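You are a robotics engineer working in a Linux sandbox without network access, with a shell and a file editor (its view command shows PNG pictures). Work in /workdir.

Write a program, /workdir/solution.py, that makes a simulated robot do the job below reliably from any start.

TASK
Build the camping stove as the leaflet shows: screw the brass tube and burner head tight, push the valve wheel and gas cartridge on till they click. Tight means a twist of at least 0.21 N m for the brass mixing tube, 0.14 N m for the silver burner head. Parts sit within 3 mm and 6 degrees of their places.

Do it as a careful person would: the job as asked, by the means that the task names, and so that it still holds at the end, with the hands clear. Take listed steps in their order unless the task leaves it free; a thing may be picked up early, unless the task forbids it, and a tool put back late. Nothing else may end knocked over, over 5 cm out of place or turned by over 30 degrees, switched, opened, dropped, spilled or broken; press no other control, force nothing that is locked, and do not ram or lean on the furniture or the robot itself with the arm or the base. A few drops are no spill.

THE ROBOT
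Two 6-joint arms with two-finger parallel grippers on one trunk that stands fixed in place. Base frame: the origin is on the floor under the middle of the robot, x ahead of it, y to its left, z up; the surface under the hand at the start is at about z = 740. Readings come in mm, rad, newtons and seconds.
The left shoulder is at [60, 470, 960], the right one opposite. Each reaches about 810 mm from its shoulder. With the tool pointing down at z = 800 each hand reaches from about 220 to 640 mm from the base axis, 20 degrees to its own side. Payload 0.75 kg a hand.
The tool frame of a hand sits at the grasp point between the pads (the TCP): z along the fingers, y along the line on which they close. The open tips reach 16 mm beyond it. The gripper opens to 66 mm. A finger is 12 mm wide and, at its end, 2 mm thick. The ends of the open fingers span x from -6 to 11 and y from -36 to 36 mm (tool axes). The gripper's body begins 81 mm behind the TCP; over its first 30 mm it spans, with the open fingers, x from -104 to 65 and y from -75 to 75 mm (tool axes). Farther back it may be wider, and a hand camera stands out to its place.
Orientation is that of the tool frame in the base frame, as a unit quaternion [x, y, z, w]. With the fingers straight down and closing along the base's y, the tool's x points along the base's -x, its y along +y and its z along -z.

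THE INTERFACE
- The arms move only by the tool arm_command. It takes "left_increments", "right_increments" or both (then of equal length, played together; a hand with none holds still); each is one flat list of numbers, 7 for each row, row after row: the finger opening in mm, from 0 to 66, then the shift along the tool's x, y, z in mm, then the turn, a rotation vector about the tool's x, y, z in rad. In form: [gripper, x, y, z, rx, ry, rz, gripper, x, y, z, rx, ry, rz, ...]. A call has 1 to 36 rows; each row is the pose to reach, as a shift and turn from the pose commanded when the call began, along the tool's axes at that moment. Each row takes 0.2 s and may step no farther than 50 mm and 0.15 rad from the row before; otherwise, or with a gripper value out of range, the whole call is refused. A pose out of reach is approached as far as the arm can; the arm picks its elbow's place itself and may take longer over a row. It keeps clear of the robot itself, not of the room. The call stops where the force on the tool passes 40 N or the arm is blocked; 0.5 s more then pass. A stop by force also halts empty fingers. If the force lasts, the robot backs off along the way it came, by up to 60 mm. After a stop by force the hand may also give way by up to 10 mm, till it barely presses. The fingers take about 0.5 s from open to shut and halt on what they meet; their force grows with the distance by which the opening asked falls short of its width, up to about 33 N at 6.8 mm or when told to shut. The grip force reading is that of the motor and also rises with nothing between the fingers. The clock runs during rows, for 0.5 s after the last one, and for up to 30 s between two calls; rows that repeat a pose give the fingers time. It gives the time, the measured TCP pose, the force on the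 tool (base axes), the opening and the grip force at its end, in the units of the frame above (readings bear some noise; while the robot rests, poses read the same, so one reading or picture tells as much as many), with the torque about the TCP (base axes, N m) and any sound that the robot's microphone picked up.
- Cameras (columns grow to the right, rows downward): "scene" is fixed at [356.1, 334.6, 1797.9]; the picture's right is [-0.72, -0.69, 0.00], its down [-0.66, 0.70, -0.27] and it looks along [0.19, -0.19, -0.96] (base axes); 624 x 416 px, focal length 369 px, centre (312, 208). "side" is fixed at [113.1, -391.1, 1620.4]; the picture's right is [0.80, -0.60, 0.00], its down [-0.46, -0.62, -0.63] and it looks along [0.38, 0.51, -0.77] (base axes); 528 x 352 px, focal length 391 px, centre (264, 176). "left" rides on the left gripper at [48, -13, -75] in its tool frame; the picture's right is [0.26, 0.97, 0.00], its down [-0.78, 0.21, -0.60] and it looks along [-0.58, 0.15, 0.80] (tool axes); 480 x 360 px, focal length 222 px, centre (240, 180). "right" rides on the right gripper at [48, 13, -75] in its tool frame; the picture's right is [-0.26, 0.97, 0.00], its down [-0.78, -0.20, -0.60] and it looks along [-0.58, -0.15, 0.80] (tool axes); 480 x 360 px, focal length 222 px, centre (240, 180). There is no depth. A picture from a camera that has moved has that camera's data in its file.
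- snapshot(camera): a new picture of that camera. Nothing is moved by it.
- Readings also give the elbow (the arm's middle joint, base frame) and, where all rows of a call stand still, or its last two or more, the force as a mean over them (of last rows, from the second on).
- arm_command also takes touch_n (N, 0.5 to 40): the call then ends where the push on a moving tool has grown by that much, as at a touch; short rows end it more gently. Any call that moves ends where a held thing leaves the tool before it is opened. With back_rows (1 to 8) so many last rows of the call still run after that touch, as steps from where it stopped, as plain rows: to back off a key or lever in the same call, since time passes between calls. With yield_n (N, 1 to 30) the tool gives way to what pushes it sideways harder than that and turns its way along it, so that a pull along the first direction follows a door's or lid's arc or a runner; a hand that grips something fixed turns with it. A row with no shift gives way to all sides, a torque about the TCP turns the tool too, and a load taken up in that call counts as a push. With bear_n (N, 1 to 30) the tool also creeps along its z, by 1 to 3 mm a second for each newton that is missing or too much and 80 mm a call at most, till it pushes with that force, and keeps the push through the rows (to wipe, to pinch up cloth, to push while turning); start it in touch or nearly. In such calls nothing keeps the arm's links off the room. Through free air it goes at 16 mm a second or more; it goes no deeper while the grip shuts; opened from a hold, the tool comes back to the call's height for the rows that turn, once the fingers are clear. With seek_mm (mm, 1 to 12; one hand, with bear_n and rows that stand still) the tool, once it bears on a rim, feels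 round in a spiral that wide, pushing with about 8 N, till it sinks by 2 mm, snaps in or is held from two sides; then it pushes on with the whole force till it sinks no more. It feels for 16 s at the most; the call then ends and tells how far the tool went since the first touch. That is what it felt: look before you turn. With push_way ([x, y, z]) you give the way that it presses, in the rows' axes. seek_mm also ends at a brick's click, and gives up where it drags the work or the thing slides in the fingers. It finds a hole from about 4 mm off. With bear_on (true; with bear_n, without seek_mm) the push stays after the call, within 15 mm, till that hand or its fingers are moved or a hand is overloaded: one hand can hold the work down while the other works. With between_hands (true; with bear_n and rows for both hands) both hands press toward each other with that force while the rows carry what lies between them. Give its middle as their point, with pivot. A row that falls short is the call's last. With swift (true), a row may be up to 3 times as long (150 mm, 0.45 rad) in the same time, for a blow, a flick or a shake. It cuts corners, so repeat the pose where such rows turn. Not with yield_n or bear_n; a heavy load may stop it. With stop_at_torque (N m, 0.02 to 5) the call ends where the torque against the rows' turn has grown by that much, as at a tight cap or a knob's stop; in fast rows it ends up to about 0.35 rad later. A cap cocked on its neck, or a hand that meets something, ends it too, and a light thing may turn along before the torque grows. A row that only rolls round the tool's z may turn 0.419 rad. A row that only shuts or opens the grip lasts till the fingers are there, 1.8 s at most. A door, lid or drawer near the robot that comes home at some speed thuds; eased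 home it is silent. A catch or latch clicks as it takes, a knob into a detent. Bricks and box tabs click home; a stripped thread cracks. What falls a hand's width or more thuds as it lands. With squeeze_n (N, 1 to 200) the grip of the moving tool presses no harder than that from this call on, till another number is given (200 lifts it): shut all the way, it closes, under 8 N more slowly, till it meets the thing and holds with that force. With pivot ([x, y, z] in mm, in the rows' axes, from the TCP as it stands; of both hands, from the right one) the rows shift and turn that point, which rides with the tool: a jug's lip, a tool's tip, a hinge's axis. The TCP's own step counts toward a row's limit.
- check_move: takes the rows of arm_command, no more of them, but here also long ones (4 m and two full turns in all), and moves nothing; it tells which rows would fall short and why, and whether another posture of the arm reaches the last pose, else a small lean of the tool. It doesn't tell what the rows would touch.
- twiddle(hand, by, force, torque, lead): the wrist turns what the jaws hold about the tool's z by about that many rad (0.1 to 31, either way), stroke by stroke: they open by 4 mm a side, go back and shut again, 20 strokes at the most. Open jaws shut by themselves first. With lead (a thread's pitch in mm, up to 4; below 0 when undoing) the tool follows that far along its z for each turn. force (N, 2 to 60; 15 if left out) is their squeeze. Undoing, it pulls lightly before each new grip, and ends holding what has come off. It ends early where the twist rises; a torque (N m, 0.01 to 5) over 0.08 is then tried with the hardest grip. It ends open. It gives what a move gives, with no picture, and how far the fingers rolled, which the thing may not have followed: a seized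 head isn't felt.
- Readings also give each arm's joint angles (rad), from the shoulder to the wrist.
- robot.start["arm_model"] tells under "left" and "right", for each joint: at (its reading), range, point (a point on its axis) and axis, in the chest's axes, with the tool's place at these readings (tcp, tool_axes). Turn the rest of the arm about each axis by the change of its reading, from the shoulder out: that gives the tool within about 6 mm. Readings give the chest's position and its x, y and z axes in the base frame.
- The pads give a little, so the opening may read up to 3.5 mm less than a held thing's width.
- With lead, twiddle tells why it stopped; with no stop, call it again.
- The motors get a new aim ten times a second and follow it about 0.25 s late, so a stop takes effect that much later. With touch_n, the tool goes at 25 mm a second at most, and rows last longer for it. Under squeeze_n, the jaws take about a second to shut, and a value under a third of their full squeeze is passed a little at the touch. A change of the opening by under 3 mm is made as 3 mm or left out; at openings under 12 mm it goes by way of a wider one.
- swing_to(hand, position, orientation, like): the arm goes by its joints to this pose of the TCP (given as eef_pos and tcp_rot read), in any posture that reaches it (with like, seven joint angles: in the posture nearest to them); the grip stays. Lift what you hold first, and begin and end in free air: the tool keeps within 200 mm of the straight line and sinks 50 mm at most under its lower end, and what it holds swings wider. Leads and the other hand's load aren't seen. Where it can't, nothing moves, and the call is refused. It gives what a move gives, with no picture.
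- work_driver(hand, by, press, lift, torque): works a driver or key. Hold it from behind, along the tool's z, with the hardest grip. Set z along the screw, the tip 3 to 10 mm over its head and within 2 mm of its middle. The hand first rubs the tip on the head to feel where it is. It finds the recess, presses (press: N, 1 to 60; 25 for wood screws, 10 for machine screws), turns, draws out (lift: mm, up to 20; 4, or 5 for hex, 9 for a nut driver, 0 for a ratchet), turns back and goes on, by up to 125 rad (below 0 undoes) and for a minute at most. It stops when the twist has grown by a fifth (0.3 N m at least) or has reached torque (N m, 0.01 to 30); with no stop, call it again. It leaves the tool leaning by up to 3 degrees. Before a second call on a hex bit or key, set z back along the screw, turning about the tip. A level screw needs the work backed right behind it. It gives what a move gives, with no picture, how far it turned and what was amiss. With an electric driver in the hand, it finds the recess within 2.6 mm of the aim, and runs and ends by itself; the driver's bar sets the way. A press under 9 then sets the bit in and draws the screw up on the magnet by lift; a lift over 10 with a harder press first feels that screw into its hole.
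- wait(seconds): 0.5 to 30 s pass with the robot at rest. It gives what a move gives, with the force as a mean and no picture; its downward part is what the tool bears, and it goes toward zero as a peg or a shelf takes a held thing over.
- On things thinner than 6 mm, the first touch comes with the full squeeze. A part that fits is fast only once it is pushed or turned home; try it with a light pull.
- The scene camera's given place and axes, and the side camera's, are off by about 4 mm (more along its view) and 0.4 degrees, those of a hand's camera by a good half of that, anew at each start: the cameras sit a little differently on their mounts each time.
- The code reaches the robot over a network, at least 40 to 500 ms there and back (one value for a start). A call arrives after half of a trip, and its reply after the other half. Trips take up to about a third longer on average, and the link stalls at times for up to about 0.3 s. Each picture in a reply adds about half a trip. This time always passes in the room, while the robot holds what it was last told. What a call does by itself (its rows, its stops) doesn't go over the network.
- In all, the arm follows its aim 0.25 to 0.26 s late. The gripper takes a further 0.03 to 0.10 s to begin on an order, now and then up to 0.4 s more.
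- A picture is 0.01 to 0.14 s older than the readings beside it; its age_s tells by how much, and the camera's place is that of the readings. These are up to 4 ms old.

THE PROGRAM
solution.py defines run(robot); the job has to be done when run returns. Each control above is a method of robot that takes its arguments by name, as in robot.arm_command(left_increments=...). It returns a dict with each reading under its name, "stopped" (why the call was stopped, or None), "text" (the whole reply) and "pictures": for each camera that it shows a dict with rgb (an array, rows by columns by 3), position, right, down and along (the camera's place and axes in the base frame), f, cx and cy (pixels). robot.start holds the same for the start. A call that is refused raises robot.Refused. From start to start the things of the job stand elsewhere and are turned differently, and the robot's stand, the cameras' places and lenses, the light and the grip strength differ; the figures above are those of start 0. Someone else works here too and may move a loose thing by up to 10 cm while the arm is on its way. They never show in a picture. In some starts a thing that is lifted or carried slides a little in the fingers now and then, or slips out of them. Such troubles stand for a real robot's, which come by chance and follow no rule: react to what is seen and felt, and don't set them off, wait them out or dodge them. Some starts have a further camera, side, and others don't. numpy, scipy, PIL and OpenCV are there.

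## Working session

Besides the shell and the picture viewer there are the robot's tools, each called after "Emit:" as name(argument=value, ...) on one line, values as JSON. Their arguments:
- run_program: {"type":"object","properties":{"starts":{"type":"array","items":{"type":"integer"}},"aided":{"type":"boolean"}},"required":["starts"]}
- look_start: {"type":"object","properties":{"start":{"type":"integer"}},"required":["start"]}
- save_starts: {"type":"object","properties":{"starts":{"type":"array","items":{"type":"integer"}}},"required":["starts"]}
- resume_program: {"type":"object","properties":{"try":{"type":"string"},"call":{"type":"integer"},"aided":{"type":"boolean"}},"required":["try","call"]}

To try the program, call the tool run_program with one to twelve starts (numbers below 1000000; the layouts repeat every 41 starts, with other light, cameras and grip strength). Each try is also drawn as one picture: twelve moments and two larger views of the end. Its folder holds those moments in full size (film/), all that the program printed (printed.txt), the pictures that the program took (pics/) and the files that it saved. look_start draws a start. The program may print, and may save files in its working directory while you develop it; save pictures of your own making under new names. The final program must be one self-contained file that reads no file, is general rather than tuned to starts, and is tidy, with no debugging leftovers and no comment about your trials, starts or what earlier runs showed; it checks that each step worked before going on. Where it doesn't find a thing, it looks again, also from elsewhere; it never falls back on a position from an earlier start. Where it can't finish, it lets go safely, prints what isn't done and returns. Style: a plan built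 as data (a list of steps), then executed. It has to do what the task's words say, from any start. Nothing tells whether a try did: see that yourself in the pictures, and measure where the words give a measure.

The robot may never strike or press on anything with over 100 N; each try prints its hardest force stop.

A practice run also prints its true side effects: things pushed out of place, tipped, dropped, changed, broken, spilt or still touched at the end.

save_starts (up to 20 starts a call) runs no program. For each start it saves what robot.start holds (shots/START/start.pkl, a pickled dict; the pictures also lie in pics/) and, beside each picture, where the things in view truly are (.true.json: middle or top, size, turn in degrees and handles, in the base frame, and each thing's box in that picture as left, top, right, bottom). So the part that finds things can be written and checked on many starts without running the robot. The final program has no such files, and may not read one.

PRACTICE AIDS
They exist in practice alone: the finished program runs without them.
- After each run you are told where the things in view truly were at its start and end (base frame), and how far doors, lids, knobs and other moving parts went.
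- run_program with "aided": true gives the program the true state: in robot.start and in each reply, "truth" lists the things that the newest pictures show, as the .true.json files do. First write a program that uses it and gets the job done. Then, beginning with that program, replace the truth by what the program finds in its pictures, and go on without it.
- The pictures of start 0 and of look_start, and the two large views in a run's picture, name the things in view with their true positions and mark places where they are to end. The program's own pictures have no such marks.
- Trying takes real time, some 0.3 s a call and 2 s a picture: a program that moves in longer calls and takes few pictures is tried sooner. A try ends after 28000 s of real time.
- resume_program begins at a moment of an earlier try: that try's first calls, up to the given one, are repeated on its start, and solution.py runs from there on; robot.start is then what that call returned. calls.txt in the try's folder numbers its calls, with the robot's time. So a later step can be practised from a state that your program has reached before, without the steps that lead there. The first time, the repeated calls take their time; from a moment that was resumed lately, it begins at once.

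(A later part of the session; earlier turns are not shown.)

Emit:
run_program(starts=[647,649,650,651,653,618,621,636,628,639,654,643])

```text
start 647: the program ran to its end; ended at 2468 s after 953 calls; force stops 0; side effects: none; picture: runs/046_start647/film.png
truly, at the start (base frame, mm): black slotted dish middle [414.0, -296.0, 763.0], turned 138.0 degrees; steel pot arm middle [424.0, 439.0, 789.0], turned 0.0 degrees; steel pot arm middle [424.0, 389.0, 789.0], turned 0.0 degrees; steel pot arm middle [424.0, 339.0, 789.0], turned 0.0 degrees; gold wind petal middle [558.0, 474.0, 784.0], turned 0.0 degrees; gold wind petal middle [558.0, 434.0, 784.0], turned 0.0 degrees; gold wind petal middle [558.0, 394.0, 784.0], turned 0.0 degrees; gold wind petal middle [558.0, 354.0, 784.0], turned 0.0 degrees; gold wind petal middle [558.0, 314.0, 784.0], turned 0.0 degrees; gold wind petal middle [558.0, 274.0, 784.0], turned 0.0 degrees; brass mixing tube middle [525.0, -92.0, 772.0], turned 113.0 degrees; silver burner head middle [439.0, -22.0, 762.0], turned 33.0 degrees; black valve wheel middle [373.0, 44.0, 763.0], turned -117.0 degrees; blue gas cartridge middle [623.0, -83.0, 787.0], turned -180.0 degrees; orange stove body middle [508.0, 116.0, 786.0], turned -90.0 degrees; stove board middle [508.0, 90.0, 753.0], turned -90.0 degrees
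truly, at the end (base frame, mm): black slotted dish middle [462.0, 137.0, 801.0], turned -85.0 degrees; steel pot arm middle [421.0, 109.0, 831.0], turned -145.0 degrees; steel pot arm middle [458.0, 186.0, 831.0], turned 95.0 degrees; steel pot arm middle [507.0, 116.0, 831.0], turned -25.0 degrees; gold wind petal middle [488.0, 192.0, 825.0], turned -25.0 degrees; gold wind petal middle [523.0, 142.0, 825.0], turned -85.0 degrees; gold wind petal middle [427.0, 187.0, 825.0], turned -145.0 degrees; gold wind petal middle [401.0, 132.0, 825.0], turned -85.0 degrees; gold wind petal middle [436.0, 82.0, 825.0], turned -25.0 degrees; gold wind petal middle [497.0, 88.0, 825.0], turned -145.0 degrees; brass mixing tube middle [463.0, 137.0, 823.0], turned 150.0 degrees; silver burner head middle [463.0, 137.0, 838.0], turned 53.0 degrees; black valve wheel middle [471.0, 43.0, 816.0], turned -97.0 degrees; blue gas cartridge middle [481.0, -68.0, 788.0], turned 7.0 degrees; green hiking shorts middle [579.0, -593.0, 773.0], its own corners (two of the hem, then the upper outer ends) [[531.0, -583.0, 741.0], [537.0, -700.0, 741.0], [646.0, -714.0, 745.0], [672.0, -565.0, 743.0]], the middle of its top edge [600.0, -669.0, 741.0], 19% lying open
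Trying again: the dish slipped out of the right hand.
Trying again: the stove had stuck aslant in its nest.
The stove is built.

start 649: the program ran to its end; ended at 2259 s after 884 calls; force stops 1, the hardest at 40 N; side effects: none; picture: runs/046_start649/film.png
truly, at the start (base frame, mm): black slotted dish middle [352.0, -280.0, 763.0], turned 132.0 degrees; steel pot arm middle [374.0, 439.0, 789.0], turned 0.0 degrees; steel pot arm middle [374.0, 389.0, 789.0], turned 0.0 degrees; steel pot arm middle [374.0, 339.0, 789.0], turned 0.0 degrees; gold wind petal middle [508.0, 474.0, 784.0], turned 0.0 degrees; gold wind petal middle [508.0, 434.0, 784.0], turned 0.0 degrees; gold wind petal middle [508.0, 394.0, 784.0], turned 0.0 degrees; gold wind petal middle [508.0, 354.0, 784.0], turned 0.0 degrees; gold wind petal middle [508.0, 314.0, 784.0], turned 0.0 degrees; gold wind petal middle [508.0, 274.0, 784.0], turned 0.0 degrees; brass mixing tube middle [482.0, -131.0, 772.0], turned -177.0 degrees; silver burner head middle [350.0, 113.0, 762.0], turned 70.0 degrees; black valve wheel middle [503.0, -2.0, 763.0], turned 116.0 degrees; blue gas cartridge middle [573.0, -83.0, 787.0], turned -180.0 degrees; orange stove body middle [458.0, 116.0, 786.0], turned -90.0 degrees; stove board middle [458.0, 90.0, 753.0], turned -90.0 degrees
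truly, at the end (base frame, mm): black slotted dish middle [458.0, 151.0, 801.0], turned 150.0 degrees; steel pot arm middle [414.0, 128.0, 831.0], turned -150.0 degrees; steel pot arm middle [458.0, 200.0, 831.0], turned 90.0 degrees; steel pot arm middle [502.0, 128.0, 831.0], turned -30.0 degrees; gold wind petal middle [489.0, 203.0, 825.0], turned -30.0 degrees; gold wind petal middle [519.0, 151.0, 825.0], turned -90.0 degrees; gold wind petal middle [428.0, 203.0, 825.0], turned 30.0 degrees; gold wind petal middle [397.0, 150.0, 825.0], turned -90.0 degrees; gold wind petal middle [428.0, 98.0, 825.0], turned 150.0 degrees; gold wind petal middle [489.0, 98.0, 825.0], turned 30.0 degrees; brass mixing tube middle [458.0, 150.0, 823.0], turned -150.0 degrees; silver burner head middle [458.0, 150.0, 838.0], turned 28.0 degrees; black valve wheel middle [458.0, 56.0, 816.0], turned 114.0 degrees; blue gas cartridge middle [458.0, -56.0, 788.0], turned 5.0 degrees; green hiking shorts middle [529.0, -593.0, 773.0], its own corners (two of the hem, then the upper outer ends) [[481.0, -583.0, 741.0], [487.0, -700.0, 741.0], [596.0, -714.0, 745.0], [622.0, -565.0, 743.0]], the middle of its top edge [550.0, -669.0, 741.0], 19% lying open
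Trying again: the tube slipped out of the left hand.
Trying again: the stove had stuck aslant in its nest.
Trying again: the left hand was stopped: stopped in row 7 (left hand): the force on the tool passed its limit at 40 N (the readings are from after the stop); the commanded pose is now the measured one.
Trying again: the petal 2 doesn't go into its seat.
The stove is built.

start 650: the program ran to its end; ended at 2302 s after 915 calls; force stops 0; side effects: none; picture: runs/046_start650/film.png
truly, at the start (base frame, mm): black slotted dish middle [460.0, -266.0, 763.0], turned -95.0 degrees; steel pot arm middle [374.0, 439.0, 789.0], turned 0.0 degrees; steel pot arm middle [374.0, 389.0, 789.0], turned 0.0 degrees; steel pot arm middle [374.0, 339.0, 789.0], turned 0.0 degrees; gold wind petal middle [508.0, 474.0, 784.0], turned 0.0 degrees; gold wind petal middle [508.0, 434.0, 784.0], turned 0.0 degrees; gold wind petal middle [508.0, 394.0, 784.0], turned 0.0 degrees; gold wind petal middle [508.0, 354.0, 784.0], turned 0.0 degrees; gold wind petal middle [508.0, 314.0, 784.0], turned 0.0 degrees; gold wind petal middle [508.0, 274.0, 784.0], turned 0.0 degrees; brass mixing tube middle [454.0, -44.0, 772.0], turned 29.0 degrees; silver burner head middle [555.0, 55.0, 762.0], turned 44.0 degrees; black valve wheel middle [365.0, -62.0, 763.0], turned 73.0 degrees; blue gas cartridge middle [573.0, -83.0, 787.0], turned -180.0 degrees; orange stove body middle [458.0, 116.0, 786.0], turned -90.0 degrees; stove board middle [458.0, 90.0, 753.0], turned -90.0 degrees
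truly, at the end (base frame, mm): black slotted dish middle [458.0, 150.0, 801.0], turned 30.0 degrees; steel pot arm middle [415.0, 126.0, 831.0], turned -150.0 degrees; steel pot arm middle [458.0, 200.0, 831.0], turned 90.0 degrees; steel pot arm middle [501.0, 126.0, 831.0], turned -30.0 degrees; gold wind petal middle [489.0, 203.0, 825.0], turned -30.0 degrees; gold wind petal middle [519.0, 150.0, 825.0], turned -90.0 degrees; gold wind petal middle [428.0, 203.0, 825.0], turned 30.0 degrees; gold wind petal middle [397.0, 150.0, 825.0], turned -90.0 degrees; gold wind petal middle [428.0, 98.0, 825.0], turned -30.0 degrees; gold wind petal middle [489.0, 98.0, 825.0], turned -150.0 degrees; brass mixing tube middle [458.0, 150.0, 823.0], turned 28.0 degrees; silver burner head middle [458.0, 150.0, 838.0], turned 46.0 degrees; black valve wheel middle [458.0, 56.0, 816.0], turned 73.0 degrees; blue gas cartridge middle [459.0, -55.0, 788.0], turned 10.0 degrees; green hiking shorts middle [529.0, -593.0, 773.0], its own corners (two of the hem, then the upper outer ends) [[481.0, -583.0, 741.0], [487.0, -700.0, 741.0], [596.0, -714.0, 745.0], [622.0, -565.0, 743.0]], the middle of its top edge [550.0, -669.0, 741.0], 19% lying open
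Trying again: the stove had stuck aslant in its nest.
The stove is built.

start 651: the program ran to its end; ended at 2693 s after 1052 calls; force stops 6, the hardest at 40 N; side effects: none; picture: runs/046_start651/film.png
truly, at the start (base frame, mm): black slotted dish middle [479.0, -278.0, 763.0], turned -70.0 degrees; steel pot arm middle [474.0, 489.0, 789.0], turned 0.0 degrees; steel pot arm middle [474.0, 439.0, 789.0], turned 0.0 degrees; steel pot arm middle [474.0, 389.0, 789.0], turned 0.0 degrees; gold wind petal middle [608.0, 524.0, 784.0], turned 0.0 degrees; gold wind petal middle [608.0, 484.0, 784.0], turned 0.0 degrees; gold wind petal middle [608.0, 444.0, 784.0], turned 0.0 degrees; gold wind petal middle [608.0, 404.0, 784.0], turned 0.0 degrees; gold wind petal middle [608.0, 364.0, 784.0], turned 0.0 degrees; gold wind petal middle [608.0, 324.0, 784.0], turned 0.0 degrees; brass mixing tube middle [604.0, -61.0, 772.0], turned 58.0 degrees; silver burner head middle [595.0, 16.0, 762.0], turned 38.0 degrees; black valve wheel middle [455.0, -58.0, 763.0], turned 113.0 degrees; blue gas cartridge middle [673.0, -33.0, 787.0], turned -180.0 degrees; orange stove body middle [558.0, 166.0, 786.0], turned -90.0 degrees; stove board middle [558.0, 140.0, 753.0], turned -90.0 degrees
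truly, at the end (base frame, mm): black slotted dish middle [512.0, 191.0, 801.0], turned -85.0 degrees; steel pot arm middle [471.0, 163.0, 831.0], turned -145.0 degrees; steel pot arm middle [508.0, 241.0, 831.0], turned 95.0 degrees; steel pot arm middle [557.0, 170.0, 831.0], turned -25.0 degrees; gold wind petal middle [537.0, 247.0, 825.0], turned -25.0 degrees; gold wind petal middle [572.0, 196.0, 825.0], turned -85.0 degrees; gold wind petal middle [477.0, 241.0, 825.0], turned 35.0 degrees; gold wind petal middle [451.0, 186.0, 825.0], turned -85.0 degrees; gold wind petal middle [486.0, 137.0, 825.0], turned -25.0 degrees; gold wind petal middle [547.0, 142.0, 825.0], turned 35.0 degrees; brass mixing tube middle [512.0, 191.0, 823.0], turned 88.0 degrees; silver burner head middle [512.0, 191.0, 838.0], turned -39.0 degrees; black valve wheel middle [520.0, 97.0, 816.0], turned 132.0 degrees; blue gas cartridge middle [530.0, -15.0, 788.0], turned -175.0 degrees; green hiking shorts middle [629.0, -543.0, 773.0], its own corners (two of the hem, then the upper outer ends) [[581.0, -533.0, 741.0], [587.0, -650.0, 741.0], [696.0, -664.0, 745.0], [722.0, -515.0, 743.0]], the middle of its top edge [650.0, -619.0, 741.0], 19% lying open
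Trying again: the left hand was stopped: stopped in row 5 (left hand): the force on the tool passed its limit at 40 N (the readings are from after the stop); the commanded pose is now the measured one.
Trying again: the tube slipped out of the left hand.
The stove is built.

start 653: the program ran to its end; ended at 2230 s after 875 calls; force stops 0; side effects: none; picture: runs/046_start653/film.png
truly, at the start (base frame, mm): black slotted dish middle [381.0, -322.0, 763.0], turned -71.0 degrees; steel pot arm middle [374.0, 439.0, 789.0], turned 0.0 degrees; steel pot arm middle [374.0, 389.0, 789.0], turned 0.0 degrees; steel pot arm middle [374.0, 339.0, 789.0], turned 0.0 degrees; gold wind petal middle [508.0, 474.0, 784.0], turned 0.0 degrees; gold wind petal middle [508.0, 434.0, 784.0], turned 0.0 degrees; gold wind petal middle [508.0, 394.0, 784.0], turned 0.0 degrees; gold wind petal middle [508.0, 354.0, 784.0], turned 0.0 degrees; gold wind petal middle [508.0, 314.0, 784.0], turned 0.0 degrees; gold wind petal middle [508.0, 274.0, 784.0], turned 0.0 degrees; brass mixing tube middle [298.0, -142.0, 772.0], turned 103.0 degrees; silver burner head middle [325.0, -66.0, 762.0], turned 89.0 degrees; black valve wheel middle [355.0, -12.0, 763.0], turned 75.0 degrees; blue gas cartridge middle [573.0, -83.0, 787.0], turned -180.0 degrees; stove board middle [458.0, 90.0, 753.0], turned -90.0 degrees; orange stove body middle [458.0, 116.0, 786.0], turned -90.0 degrees
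truly, at the end (base frame, mm): black slotted dish middle [458.0, 150.0, 801.0], turned 30.0 degrees; steel pot arm middle [415.0, 126.0, 831.0], turned -150.0 degrees; steel pot arm middle [457.0, 200.0, 831.0], turned 91.0 degrees; steel pot arm middle [500.0, 124.0, 831.0], turned -30.0 degrees; gold wind petal middle [488.0, 203.0, 825.0], turned -30.0 degrees; gold wind petal middle [519.0, 150.0, 825.0], turned -90.0 degrees; gold wind petal middle [427.0, 202.0, 825.0], turned 31.0 degrees; gold wind petal middle [397.0, 150.0, 825.0], turned -90.0 degrees; gold wind petal middle [428.0, 98.0, 825.0], turned -30.0 degrees; gold wind petal middle [489.0, 98.0, 825.0], turned -150.0 degrees; brass mixing tube middle [458.0, 150.0, 823.0], turned 88.0 degrees; silver burner head middle [458.0, 150.0, 838.0], turned 115.0 degrees; black valve wheel middle [458.0, 56.0, 816.0], turned 94.0 degrees; blue gas cartridge middle [458.0, -55.0, 788.0], turned 0.0 degrees; green hiking shorts middle [529.0, -593.0, 773.0], its own corners (two of the hem, then the upper outer ends) [[481.0, -583.0, 741.0], [487.0, -700.0, 741.0], [596.0, -714.0, 745.0], [622.0, -565.0, 743.0]], the middle of its top edge [550.0, -669.0, 741.0], 19% lying open
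Trying again: the stove had stuck aslant in its nest.
Trying again: the petal 2 doesn't go into its seat.
The stove is built.

start 618: the program ran to its end; ended at 2475 s after 1045 calls; force stops 0; side effects: none; picture: runs/046_start618/film.png
truly, at the start (base frame, mm): black slotted dish middle [515.0, -339.0, 763.0], turned -46.0 degrees; steel pot arm middle [423.0, 389.0, 789.0], turned 0.0 degrees; steel pot arm middle [423.0, 339.0, 789.0], turned 0.0 degrees; steel pot arm middle [423.0, 289.0, 789.0], turned 0.0 degrees; gold wind petal middle [558.0, 424.0, 784.0], turned 0.0 degrees; gold wind petal middle [558.0, 384.0, 784.0], turned 0.0 degrees; gold wind petal middle [558.0, 344.0, 784.0], turned 0.0 degrees; gold wind petal middle [558.0, 304.0, 784.0], turned 0.0 degrees; gold wind petal middle [558.0, 264.0, 784.0], turned 0.0 degrees; gold wind petal middle [558.0, 224.0, 784.0], turned 0.0 degrees; brass mixing tube middle [606.0, 70.0, 772.0], turned 19.0 degrees; silver burner head middle [519.0, -145.0, 762.0], turned -55.0 degrees; black valve wheel middle [392.0, 3.0, 763.0], turned 154.0 degrees; blue gas cartridge middle [623.0, -133.0, 787.0], turned -180.0 degrees; orange stove body middle [508.0, 67.0, 786.0], turned -90.0 degrees; stove board middle [508.0, 40.0, 753.0], turned -90.0 degrees
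truly, at the end (base frame, mm): black slotted dish middle [462.0, 87.0, 801.0], turned 35.0 degrees; steel pot arm middle [421.0, 58.0, 831.0], turned -144.0 degrees; steel pot arm middle [457.0, 136.0, 831.0], turned 95.0 degrees; steel pot arm middle [506.0, 66.0, 831.0], turned -25.0 degrees; gold wind petal middle [487.0, 142.0, 825.0], turned -25.0 degrees; gold wind petal middle [522.0, 93.0, 825.0], turned -84.0 degrees; gold wind petal middle [427.0, 137.0, 825.0], turned -145.0 degrees; gold wind petal middle [401.0, 81.0, 825.0], turned -85.0 degrees; gold wind petal middle [436.0, 32.0, 825.0], turned -25.0 degrees; gold wind petal middle [497.0, 37.0, 825.0], turned -145.0 degrees; brass mixing tube middle [462.0, 87.0, 823.0], turned -12.0 degrees; silver burner head middle [462.0, 87.0, 838.0], turned 19.0 degrees; black valve wheel middle [471.0, -7.0, 816.0], turned 174.0 degrees; blue gas cartridge middle [481.0, -118.0, 788.0], turned 12.0 degrees; green hiking shorts middle [579.0, -642.0, 773.0], its own corners (two of the hem, then the upper outer ends) [[532.0, -632.0, 741.0], [537.0, -749.0, 741.0], [646.0, -764.0, 745.0], [672.0, -615.0, 743.0]], the middle of its top edge [601.0, -719.0, 741.0], 19% lying open
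Trying again: the petal 6 doesn't go into its seat.
The stove is built.

start 621: the program ran to its end; ended at 2008 s after 875 calls; force stops 2, the hardest at 40 N; side effects: none; picture: runs/046_start621/film.png
truly, at the start (base frame, mm): black slotted dish middle [521.0, -229.0, 763.0], turned -61.0 degrees; steel pot arm middle [474.0, 489.0, 789.0], turned 0.0 degrees; steel pot arm middle [474.0, 439.0, 789.0], turned 0.0 degrees; steel pot arm middle [474.0, 389.0, 789.0], turned 0.0 degrees; gold wind petal middle [608.0, 524.0, 784.0], turned 0.0 degrees; gold wind petal middle [608.0, 484.0, 784.0], turned 0.0 degrees; gold wind petal middle [608.0, 444.0, 784.0], turned 0.0 degrees; gold wind petal middle [608.0, 404.0, 784.0], turned 0.0 degrees; gold wind petal middle [608.0, 364.0, 784.0], turned 0.0 degrees; gold wind petal middle [608.0, 324.0, 784.0], turned 0.0 degrees; brass mixing tube middle [552.0, -88.0, 772.0], turned -60.0 degrees; silver burner head middle [659.0, 168.0, 762.0], turned -32.0 degrees; black valve wheel middle [442.0, 184.0, 763.0], turned 179.0 degrees; blue gas cartridge middle [673.0, -33.0, 787.0], turned -180.0 degrees; orange stove body middle [558.0, 166.0, 786.0], turned -90.0 degrees; stove board middle [558.0, 140.0, 753.0], turned -90.0 degrees
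truly, at the end (base frame, mm): black slotted dish middle [514.0, 187.0, 801.0], turned -85.0 degrees; steel pot arm middle [474.0, 159.0, 831.0], turned -145.0 degrees; steel pot arm middle [510.0, 236.0, 831.0], turned 95.0 degrees; steel pot arm middle [559.0, 167.0, 831.0], turned -25.0 degrees; gold wind petal middle [540.0, 242.0, 825.0], turned -25.0 degrees; gold wind petal middle [575.0, 193.0, 825.0], turned -85.0 degrees; gold wind petal middle [479.0, 237.0, 825.0], turned 35.0 degrees; gold wind petal middle [454.0, 181.0, 825.0], turned -85.0 degrees; gold wind petal middle [489.0, 132.0, 825.0], turned -25.0 degrees; gold wind petal middle [550.0, 138.0, 825.0], turned 36.0 degrees; brass mixing tube middle [514.0, 187.0, 823.0], turned -19.0 degrees; silver burner head middle [514.0, 187.0, 838.0], turned -36.0 degrees; black valve wheel middle [522.0, 93.0, 816.0], turned 178.0 degrees; blue gas cartridge middle [532.0, -18.0, 788.0], turned -175.0 degrees; green hiking shorts middle [629.0, -543.0, 773.0], its own corners (two of the hem, then the upper outer ends) [[581.0, -533.0, 741.0], [587.0, -650.0, 741.0], [696.0, -664.0, 745.0], [722.0, -515.0, 743.0]], the middle of its top edge [650.0, -619.0, 741.0], 19% lying open
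Trying again: the stove had stuck aslant in its nest.
Trying again: the petal 6 doesn't go into its seat.
The stove is built.

start 636: the program ran to its end; ended at 2863 s after 1024 calls; force stops 3, the hardest at 40 N; side effects: none; picture: runs/046_start636/film.png
truly, at the start (base frame, mm): black slotted dish middle [588.0, -298.0, 763.0], turned -71.0 degrees; steel pot arm middle [474.0, 439.0, 789.0], turned 0.0 degrees; steel pot arm middle [474.0, 389.0, 789.0], turned 0.0 degrees; steel pot arm middle [474.0, 339.0, 789.0], turned 0.0 degrees; gold wind petal middle [608.0, 474.0, 784.0], turned 0.0 degrees; gold wind petal middle [608.0, 434.0, 784.0], turned 0.0 degrees; gold wind petal middle [608.0, 394.0, 784.0], turned 0.0 degrees; gold wind petal middle [608.0, 354.0, 784.0], turned 0.0 degrees; gold wind petal middle [608.0, 314.0, 784.0], turned 0.0 degrees; gold wind petal middle [608.0, 274.0, 784.0], turned 0.0 degrees; brass mixing tube middle [668.0, 104.0, 772.0], turned -172.0 degrees; silver burner head middle [554.0, -170.0, 762.0], turned 116.0 degrees; black valve wheel middle [524.0, -40.0, 763.0], turned -80.0 degrees; blue gas cartridge middle [673.0, -83.0, 787.0], turned -180.0 degrees; stove board middle [558.0, 90.0, 753.0], turned -90.0 degrees; orange stove body middle [558.0, 116.0, 786.0], turned -90.0 degrees
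truly, at the end (base frame, mm): black slotted dish middle [513.0, 137.0, 801.0], turned 35.0 degrees; steel pot arm middle [473.0, 109.0, 831.0], turned -146.0 degrees; steel pot arm middle [510.0, 186.0, 831.0], turned 95.0 degrees; steel pot arm middle [558.0, 115.0, 831.0], turned -25.0 degrees; gold wind petal middle [539.0, 192.0, 825.0], turned -25.0 degrees; gold wind petal middle [574.0, 141.0, 825.0], turned -85.0 degrees; gold wind petal middle [479.0, 187.0, 825.0], turned 35.0 degrees; gold wind petal middle [453.0, 132.0, 825.0], turned -85.0 degrees; gold wind petal middle [487.0, 82.0, 825.0], turned -25.0 degrees; gold wind petal middle [547.0, 86.0, 825.0], turned -145.0 degrees; brass mixing tube middle [513.0, 137.0, 823.0], turned 178.0 degrees; silver burner head middle [513.0, 137.0, 838.0], turned 135.0 degrees; black valve wheel middle [521.0, 43.0, 816.0], turned -61.0 degrees; blue gas cartridge middle [531.0, -68.0, 788.0], turned -175.0 degrees
Trying again: the stove had stuck aslant in its nest.
The stove is built.

start 628: the program ran to its end; ended at 429 s after 152 calls; force stops 7, the hardest at 46 N; side effects: none; picture: runs/046_start628/film.png
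truly, at the start (base frame, mm): black slotted dish middle [545.0, -223.0, 763.0], turned 14.0 degrees; steel pot arm middle [474.0, 489.0, 789.0], turned 0.0 degrees; steel pot arm middle [474.0, 439.0, 789.0], turned 0.0 degrees; steel pot arm middle [474.0, 389.0, 789.0], turned 0.0 degrees; gold wind petal middle [608.0, 524.0, 784.0], turned 0.0 degrees; gold wind petal middle [608.0, 484.0, 784.0], turned 0.0 degrees; gold wind petal middle [608.0, 444.0, 784.0], turned 0.0 degrees; gold wind petal middle [608.0, 404.0, 784.0], turned 0.0 degrees; gold wind petal middle [608.0, 364.0, 784.0], turned 0.0 degrees; gold wind petal middle [608.0, 324.0, 784.0], turned 0.0 degrees; brass mixing tube middle [499.0, 8.0, 772.0], turned -108.0 degrees; silver burner head middle [591.0, 41.0, 762.0], turned 178.0 degrees; black valve wheel middle [545.0, -77.0, 763.0], turned -97.0 degrees; blue gas cartridge middle [673.0, -33.0, 787.0], turned -180.0 degrees; orange stove body middle [558.0, 166.0, 786.0], turned -90.0 degrees; stove board middle [558.0, 140.0, 753.0], turned -90.0 degrees
truly, at the end (base frame, mm): black slotted dish middle [541.0, -225.0, 763.0], turned 16.0 degrees; steel pot arm middle [445.0, 485.0, 789.0], turned 2.0 degrees; steel pot arm middle [446.0, 435.0, 789.0], turned 2.0 degrees; steel pot arm middle [448.0, 385.0, 789.0], turned 2.0 degrees; gold wind petal middle [578.0, 522.0, 784.0], turned 2.0 degrees; gold wind petal middle [579.0, 482.0, 784.0], turned 2.0 degrees; gold wind petal middle [581.0, 442.0, 784.0], turned 2.0 degrees; gold wind petal middle [582.0, 402.0, 784.0], turned 2.0 degrees; gold wind petal middle [584.0, 362.0, 784.0], turned 2.0 degrees; gold wind petal middle [585.0, 322.0, 784.0], turned 2.0 degrees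; brass mixing tube middle [487.0, 5.0, 772.0], turned -106.0 degrees; silver burner head middle [578.0, 41.0, 762.0], turned 180.0 degrees; black valve wheel middle [536.0, -79.0, 763.0], turned -95.0 degrees; blue gas cartridge middle [662.0, -31.0, 787.0], turned -178.0 degrees; green hiking shorts middle [629.0, -543.0, 773.0], its own corners (two of the hem, then the upper outer ends) [[581.0, -533.0, 741.0], [587.0, -650.0, 741.0], [696.0, -664.0, 745.0], [722.0, -515.0, 743.0]], the middle of its top edge [650.0, -619.0, 741.0], 19% lying open
Trying again: the left hand was stopped: stopped in row 3 (left hand): the force on the tool passed its limit at 40 N (the readings are from after the stop); the commanded pose is now the measured one.
Trying again: the left hand was stopped: stopped in row 5 (left hand): the force on the tool passed its limit at 40 N (the readings are from after the stop); the commanded pose is now the measured one.
Trying again: the left hand was stopped: stopped in row 5 (left hand): the force on the tool passed its limit at 41 N (the readings are from after the stop); the commanded pose is now the measured one.
Trying again: the left hand was stopped: stopped in row 4 (left hand): the force on the tool passed its limit at 40 N (the readings are from after the stop); the commanded pose is now the measured one.
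Trying again: the left hand was stopped: stopped in row 5 (left hand): the force on the tool passed its limit at 46 N (the readings are from after the stop); the commanded pose is now the measured one.
Trying again: the left hand was stopped: stopped in row 6 (left hand): the force on the tool passed its limit at 45 N (the readings are from after the stop); the commanded pose is now the measured one.
Stopping: the left hand was stopped: stopped in row 6 (left hand): the force on the tool passed its limit at 40 N (the readings are from after the stop); the commanded pose is now the measured one.
Not done: dish, tube, head, wheel, pot arm 1, pot arm 2, pot arm 3, petal 1, petal 2, petal 3, petal 4, petal 5, petal 6, cartridge.

start 639: the program ran to its end; ended at 2014 s after 909 calls; force stops 0; side effects: none; picture: runs/046_start639/film.png
truly, at the start (base frame, mm): black slotted dish middle [495.0, -303.0, 763.0], turned -168.0 degrees; steel pot arm middle [424.0, 439.0, 789.0], turned 0.0 degrees; steel pot arm middle [424.0, 389.0, 789.0], turned 0.0 degrees; steel pot arm middle [424.0, 339.0, 789.0], turned 0.0 degrees; gold wind petal middle [558.0, 474.0, 784.0], turned 0.0 degrees; gold wind petal middle [558.0, 434.0, 784.0], turned 0.0 degrees; gold wind petal middle [558.0, 394.0, 784.0], turned 0.0 degrees; gold wind petal middle [558.0, 354.0, 784.0], turned 0.0 degrees; gold wind petal middle [558.0, 314.0, 784.0], turned 0.0 degrees; gold wind petal middle [558.0, 274.0, 784.0], turned 0.0 degrees; brass mixing tube middle [355.0, -164.0, 772.0], turned 150.0 degrees; silver burner head middle [394.0, 147.0, 762.0], turned 163.0 degrees; black valve wheel middle [400.0, 55.0, 763.0], turned 75.0 degrees; blue gas cartridge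 middle [623.0, -83.0, 787.0], turned -180.0 degrees; orange stove body middle [508.0, 116.0, 786.0], turned -90.0 degrees; stove board middle [508.0, 90.0, 753.0], turned -90.0 degrees
truly, at the end (base frame, mm): black slotted dish middle [463.0, 138.0, 801.0], turned -85.0 degrees; steel pot arm middle [423.0, 109.0, 831.0], turned -145.0 degrees; steel pot arm middle [459.0, 187.0, 831.0], turned 95.0 degrees; steel pot arm middle [508.0, 116.0, 831.0], turned -25.0 degrees; gold wind petal middle [489.0, 193.0, 825.0], turned -25.0 degrees; gold wind petal middle [524.0, 143.0, 825.0], turned -85.0 degrees; gold wind petal middle [429.0, 188.0, 825.0], turned 35.0 degrees; gold wind petal middle [403.0, 133.0, 825.0], turned -85.0 degrees; gold wind petal middle [438.0, 82.0, 825.0], turned -25.0 degrees; gold wind petal middle [498.0, 88.0, 825.0], turned -145.0 degrees; brass mixing tube middle [463.0, 138.0, 823.0], turned -143.0 degrees; silver burner head middle [463.0, 138.0, 838.0], turned 141.0 degrees; black valve wheel middle [471.0, 44.0, 816.0], turned 64.0 degrees; blue gas cartridge middle [481.0, -67.0, 787.0], turned 18.0 degrees; green hiking shorts middle [579.0, -593.0, 773.0], its own corners (two of the hem, then the upper outer ends) [[531.0, -583.0, 741.0], [537.0, -700.0, 741.0], [646.0, -714.0, 745.0], [672.0, -565.0, 743.0]], the middle of its top edge [600.0, -669.0, 741.0], 19% lying open
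Trying again: the stove had stuck aslant in its nest.
Trying again: the petal 1 doesn't go into its seat.
The stove is built.

start 654: the program ran to its end; ended at 3562 s after 1430 calls; force stops 0; side effects: none; picture: runs/046_start654/film.png
truly, at the start (base frame, mm): black slotted dish middle [498.0, -377.0, 763.0], turned 116.0 degrees; steel pot arm middle [474.0, 339.0, 789.0], turned 0.0 degrees; steel pot arm middle [474.0, 289.0, 789.0], turned 0.0 degrees; steel pot arm middle [474.0, 239.0, 789.0], turned 0.0 degrees; gold wind petal middle [608.0, 374.0, 784.0], turned 0.0 degrees; gold wind petal middle [608.0, 334.0, 784.0], turned 0.0 degrees; gold wind petal middle [608.0, 294.0, 784.0], turned 0.0 degrees; gold wind petal middle [608.0, 254.0, 784.0], turned 0.0 degrees; gold wind petal middle [608.0, 214.0, 784.0], turned 0.0 degrees; gold wind petal middle [608.0, 174.0, 784.0], turned 0.0 degrees; brass mixing tube middle [427.0, -253.0, 772.0], turned 127.0 degrees; silver burner head middle [456.0, -35.0, 762.0], turned -53.0 degrees; black valve wheel middle [601.0, -240.0, 763.0], turned -155.0 degrees; blue gas cartridge middle [673.0, -183.0, 787.0], turned -180.0 degrees; orange stove body middle [558.0, 16.0, 786.0], turned -90.0 degrees; stove board middle [558.0, -10.0, 753.0], turned -90.0 degrees
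truly, at the end (base frame, mm): black slotted dish middle [514.0, 37.0, 801.0], turned 35.0 degrees; steel pot arm middle [475.0, 7.0, 831.0], turned -145.0 degrees; steel pot arm middle [510.0, 86.0, 831.0], turned 95.0 degrees; steel pot arm middle [558.0, 15.0, 831.0], turned -25.0 degrees; gold wind petal middle [540.0, 92.0, 825.0], turned -25.0 degrees; gold wind petal middle [575.0, 43.0, 825.0], turned -85.0 degrees; gold wind petal middle [479.0, 87.0, 825.0], turned 35.0 degrees; gold wind petal middle [454.0, 31.0, 825.0], turned -84.0 degrees; gold wind petal middle [488.0, -18.0, 825.0], turned -25.0 degrees; gold wind petal middle [549.0, -12.0, 825.0], turned -144.0 degrees; brass mixing tube middle [514.0, 38.0, 823.0], turned -115.0 degrees; silver burner head middle [514.0, 38.0, 838.0], turned -62.0 degrees; black valve wheel middle [522.0, -56.0, 816.0], turned -121.0 degrees; blue gas cartridge middle [532.0, -167.0, 788.0], turned 6.0 degrees
Trying again: the pot arm 3 doesn't go into its seat.
Trying again: the petal 1 doesn't go into its seat.
Trying again: the petal 1 doesn't go into its seat.
Trying again: the petal 5 doesn't go into its seat.
Trying again: the petal 6 doesn't go into its seat.
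The stove is built.

start 643: the program ran to its end; ended at 2117 s after 876 calls; force stops 0; side effects: none; picture: runs/046_start643/film.png
truly, at the start (base frame, mm): black slotted dish middle [498.0, -357.0, 763.0], turned 23.0 degrees; steel pot arm middle [374.0, 389.0, 789.0], turned 0.0 degrees; steel pot arm middle [374.0, 339.0, 789.0], turned 0.0 degrees; steel pot arm middle [374.0, 289.0, 789.0], turned 0.0 degrees; gold wind petal middle [508.0, 424.0, 784.0], turned 0.0 degrees; gold wind petal middle [508.0, 384.0, 784.0], turned 0.0 degrees; gold wind petal middle [508.0, 344.0, 784.0], turned 0.0 degrees; gold wind petal middle [508.0, 304.0, 784.0], turned 0.0 degrees; gold wind petal middle [508.0, 264.0, 784.0], turned 0.0 degrees; gold wind petal middle [508.0, 224.0, 784.0], turned 0.0 degrees; brass mixing tube middle [298.0, 2.0, 772.0], turned 68.0 degrees; silver burner head middle [356.0, 71.0, 762.0], turned -131.0 degrees; black valve wheel middle [488.0, -198.0, 763.0], turned -78.0 degrees; blue gas cartridge middle [573.0, -133.0, 787.0], turned -180.0 degrees; stove board middle [458.0, 40.0, 753.0], turned -90.0 degrees; orange stove body middle [458.0, 66.0, 786.0], turned -90.0 degrees
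truly, at the end (base frame, mm): black slotted dish middle [458.0, 100.0, 801.0], turned 150.0 degrees; steel pot arm middle [413.0, 77.0, 831.0], turned -150.0 degrees; steel pot arm middle [458.0, 150.0, 831.0], turned 90.0 degrees; steel pot arm middle [502.0, 77.0, 831.0], turned -30.0 degrees; gold wind petal middle [489.0, 152.0, 825.0], turned -30.0 degrees; gold wind petal middle [518.0, 99.0, 825.0], turned -90.0 degrees; gold wind petal middle [427.0, 153.0, 825.0], turned 30.0 degrees; gold wind petal middle [397.0, 100.0, 825.0], turned -90.0 degrees; gold wind petal middle [427.0, 48.0, 825.0], turned -30.0 degrees; gold wind petal middle [488.0, 47.0, 825.0], turned -150.0 degrees; brass mixing tube middle [458.0, 100.0, 823.0], turned 56.0 degrees; silver burner head middle [458.0, 100.0, 838.0], turned -163.0 degrees; black valve wheel middle [458.0, 6.0, 816.0], turned -64.0 degrees; blue gas cartridge middle [457.0, -107.0, 788.0], turned 6.0 degrees; green hiking shorts middle [529.0, -643.0, 773.0], its own corners (two of the hem, then the upper outer ends) [[481.0, -633.0, 741.0], [487.0, -750.0, 741.0], [596.0, -764.0, 745.0], [622.0, -615.0, 743.0]], the middle of its top edge [550.0, -719.0, 741.0], 19% lying open
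Trying again: the stove had stuck aslant in its nest.
Trying again: the petal 1 doesn't go into its seat.
The stove is built.
```

```bash
cd /workdir; cp -r src old/src13; grep -v "^  [lr-] " runs/046_start628/notes.txt | cut -c1-175 | head -50
```

```text
[19] spots dish [ -14.   -418.      1.15] [260.   480.     0.59]
[19] spots tube [ -60.   -196.      0.93] [  84.   -194.      0.27]
[19] spots head [  36.   -162.      1.21]
[19] spots wheel [ -12.   -278.      1.39] [ -66.   -406.      0.61] [198.   480.     0.59] [  28.   -466.      0.56]
[258] pull 3.0 44.39 [-0.11  0.05  0.    0.    0.    0.03] [-0.23  0.24 -1.26 -0.13 -0.01 -0.14] [ 3.4  5.1 10.7]
[260] pull 5.13 44.38 [-0.14  0.05  0.01  0.    0.    0.03] [-0.83 -0.37 -1.55 -1.28  0.61 -0.14] [25.   7.5  0.6]
[263] pull 7.45 44.31 [-0.22 -0.    0.01  0.    0.01  0.04] [-0.94 -0.58 -1.66 -1.52  0.69 -0.01] [28.3  9.4  1.3]
[265] pull 9.8 44.24 [-0.3  -0.01  0.02  0.    0.01  0.05] [-1.03 -0.72 -1.61 -1.52  0.69 -0.03] [23.9  7.4  2.7]
[268] pull 12.09 43.96 [-0.57  0.03  0.04  0.    0.01  0.06] [-1.15 -1.06 -1.62 -1.57  0.57 -0.19] [30.4  9.6  4. ]
[270] pull 13.17 41.28 [-3.44 -0.13  0.04  0.    0.01  0.38] [-1.56 -5.41 -1.28 -0.93  0.2  -0.09] [22.2  7.8  7.1]
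[273] pull 14.43 38.87 [-6.02 -0.21  0.06  0.01  0.01  0.67] [-1.93 -9.18 -0.91 -0.8   0.4  -0.38] [29.  12.2  7.3]
[276] pull 15.6 36.41 [-8.65 -0.41  0.09  0.01  0.02  0.95] [ -2.72 -13.2   -0.46  -0.8    0.47  -0.61] [25.3 10.8  8.5]
[278] pull 16.55 33.59 [-11.63  -0.82   0.11   0.01   0.02   1.26] [ -3.24 -17.96  -0.02  -0.89   0.47  -0.85] [28.4 13.   9.8]
[281] pull 17.69 30.97 [-14.44  -1.     0.14   0.01   0.02   1.58] [ -4.19 -22.05   0.32  -1.5    0.42  -1.24] [33.2 14.1 10.3]
[283] pull 18.87 28.58 [-16.98  -1.21   0.17   0.01   0.02   1.85] [ -4.63 -26.08   0.85  -1.51   0.4   -1.35] [32.5 15.6 13.2]
  !! call 87 arm_command t=285.5 ['stopped in row 3 (left hand): the force on the tool passed its limit at 40 N (the readings are from after the stop); the commanded pose is n
[286] TROUBLE the left hand was stopped: stopped in row 3 (left hand): the force on the tool passed its limit at 40 N (the readings are from after the stop); the commanded pos
  !! call 98 arm_command t=304.4 ['stopped in row 5 (left hand): the force on the tool passed its limit at 40 N (the readings are from after the stop); the commanded pose is n
[304] TROUBLE the left hand was stopped: stopped in row 5 (left hand): the force on the tool passed its limit at 40 N (the readings are from after the stop); the commanded pos
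  !! call 108 arm_command t=322.8 ['stopped in row 5 (left hand): the force on the tool passed its limit at 41 N (the readings are from after the stop); the commanded pose is 
[323] TROUBLE the left hand was stopped: stopped in row 5 (left hand): the force on the tool passed its limit at 41 N (the readings are from after the stop); the commanded pos
  !! call 118 arm_command t=342.9 ['stopped in row 4 (left hand): the force on the tool passed its limit at 40 N (the readings are from after the stop); the commanded pose is 
[343] TROUBLE the left hand was stopped: stopped in row 4 (left hand): the force on the tool passed its limit at 40 N (the readings are from after the stop); the commanded pos
  !! call 127 arm_command t=360.9 ['stopped in row 5 (left hand): the force on the tool passed its limit at 46 N (the readings are from after the stop); the commanded pose is 
[361] TROUBLE the left hand was stopped: stopped in row 5 (left hand): the force on the tool passed its limit at 46 N (the readings are from after the stop); the commanded pos
  !! call 136 arm_command t=379.6 ['stopped in row 6 (left hand): the force on the tool passed its limit at 45 N (the readings are from after the stop); the commanded pose is 
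[380] TROUBLE the left hand was stopped: stopped in row 6 (left hand): the force on the tool passed its limit at 45 N (the readings are from after the stop); the commanded pos
  !! call 145 arm_command t=397.9 ['stopped in row 6 (left hand): the force on the tool passed its limit at 40 N (the readings are from after the stop); the commanded pose is 
[398] TROUBLE the left hand was stopped: stopped in row 6 (left hand): the force on the tool passed its limit at 40 N (the readings are from after the stop); the commanded pos
real 581.1617565790002 cpu 17.938348391 {'calls': 510.85499167702073, 'pics': 47.13232450200303} calls 152 pics 42
```

```bash
cd /workdir; for s in 649 651 621 636; do echo == $s; grep -v "^  [lr-] " runs/046_start$s/notes.txt | grep -B2 "passed its limit at" | grep -v "^--" | cut -c1-130 | head -20; done
```

```text
== 649
[1490] relay 4.45 direct 4.93
[1490] direct 4.93 stretch 562.81 tilt 60.0 lean 0.0
  !! call 595 arm_command t=1513.9 ['stopped in row 7 (left hand): the force on the tool passed its limit at 40 N (the readings ar
[1514] TROUBLE the left hand was stopped: stopped in row 7 (left hand): the force on the tool passed its limit at 40 N (the readin
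== 651
[262] pull 18.03 36.95 [-8.1  -0.37  0.15  0.01  0.01  0.93] [ -1.97 -13.02  -0.97  -1.11  -0.2   -1.01] [32.4 14.9 12.4]
[264] pull 19.1 34.26 [-10.91  -0.83   0.17   0.01   0.01   1.19] [ -2.8  -17.33  -0.37  -1.27  -0.12  -1.36] [33.5 16.  12.4]
  !! call 88 arm_command t=265.5 ['stopped in row 5 (left hand): the force on the tool passed its limit at 40 N (the readings are 
[266] TROUBLE the left hand was stopped: stopped in row 5 (left hand): the force on the tool passed its limit at 40 N (the reading
[2476] lifted 33.16 64.7
[2476] direct 0.18 stretch 524.02 tilt 75.12 lean 0.0
  !! call 960 arm_command t=2479.0 ['stopped in row 10 (right hand): the force on the tool passed its limit at 40 N (the readings 
[2479]   flex -0.18 -0.09 [4.4 2.8 0.9] [  98.13 -270.78   53.27] 582.19
  !! call 961 arm_command t=2481.2 ['stopped in row 9 (right hand): the force on the tool passed its limit at 40 N (the readings a
[2481]   flex -0.17 -0.09 [-3.7 -1.8  1.4] [  89.97 -277.84   59.16] 584.88
  !! call 962 arm_command t=2483.7 ['stopped in row 10 (right hand): the force on the tool passed its limit at 40 N (the readings 
[2484]   flex -0.17 -0.08 [-4.2 -2.9  0.7] [  79.55 -285.55   67.12] 587.42
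  !! call 963 arm_command t=2486.0 ['stopped in row 9 (right hand): the force on the tool passed its limit at 40 N (the readings a
[2486]   flex -0.17 -0.08 [ 3.9  2.8 -0.8] [  67.26 -294.03   69.27] 588.63
  !! call 964 arm_command t=2488.3 ['stopped in row 9 (right hand): the force on the tool passed its limit at 40 N (the readings a
== 621
[1838] lifted 34.25 64.7
[1838] direct 0.2 stretch 524.1 tilt 74.88 lean 0.0
  !! call 792 arm_command t=1840.0 ['stopped in row 10 (right hand): the force on the tool passed its limit at 40 N (the readings 
[1840]   flex -0.18 -0.09 [-12.9  -9.4   0.5] [  98.01 -271.27   54.01] 581.83
  !! call 793 arm_command t=1842.4 ['stopped in row 10 (right hand): the force on the tool passed its limit at 40 N (the readings 
== 636
[2647] lifted 33.41 64.7
[2647] direct 0.11 stretch 521.04 tilt 74.91 lean 0.0
  !! call 947 arm_command t=2650.3 ['stopped in row 10 (right hand): the force on the tool passed its limit at 40 N (the readings 
[2650]   flex -0.18 -0.09 [-0.2  0.6  0.6] [  98.73 -251.73   52.34] 584.01
  !! call 948 arm_command t=2653.1 ['stopped in row 9 (right hand): the force on the tool passed its limit at 40 N (the readings a
[2653]   flex -0.17 -0.09 [-8.5 -4.7 -0.8] [  86.15 -259.31   55.36] 585.7
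  !! call 949 arm_command t=2655.7 ['stopped in row 9 (right hand): the force on the tool passed its limit at 40 N (the readings a
```

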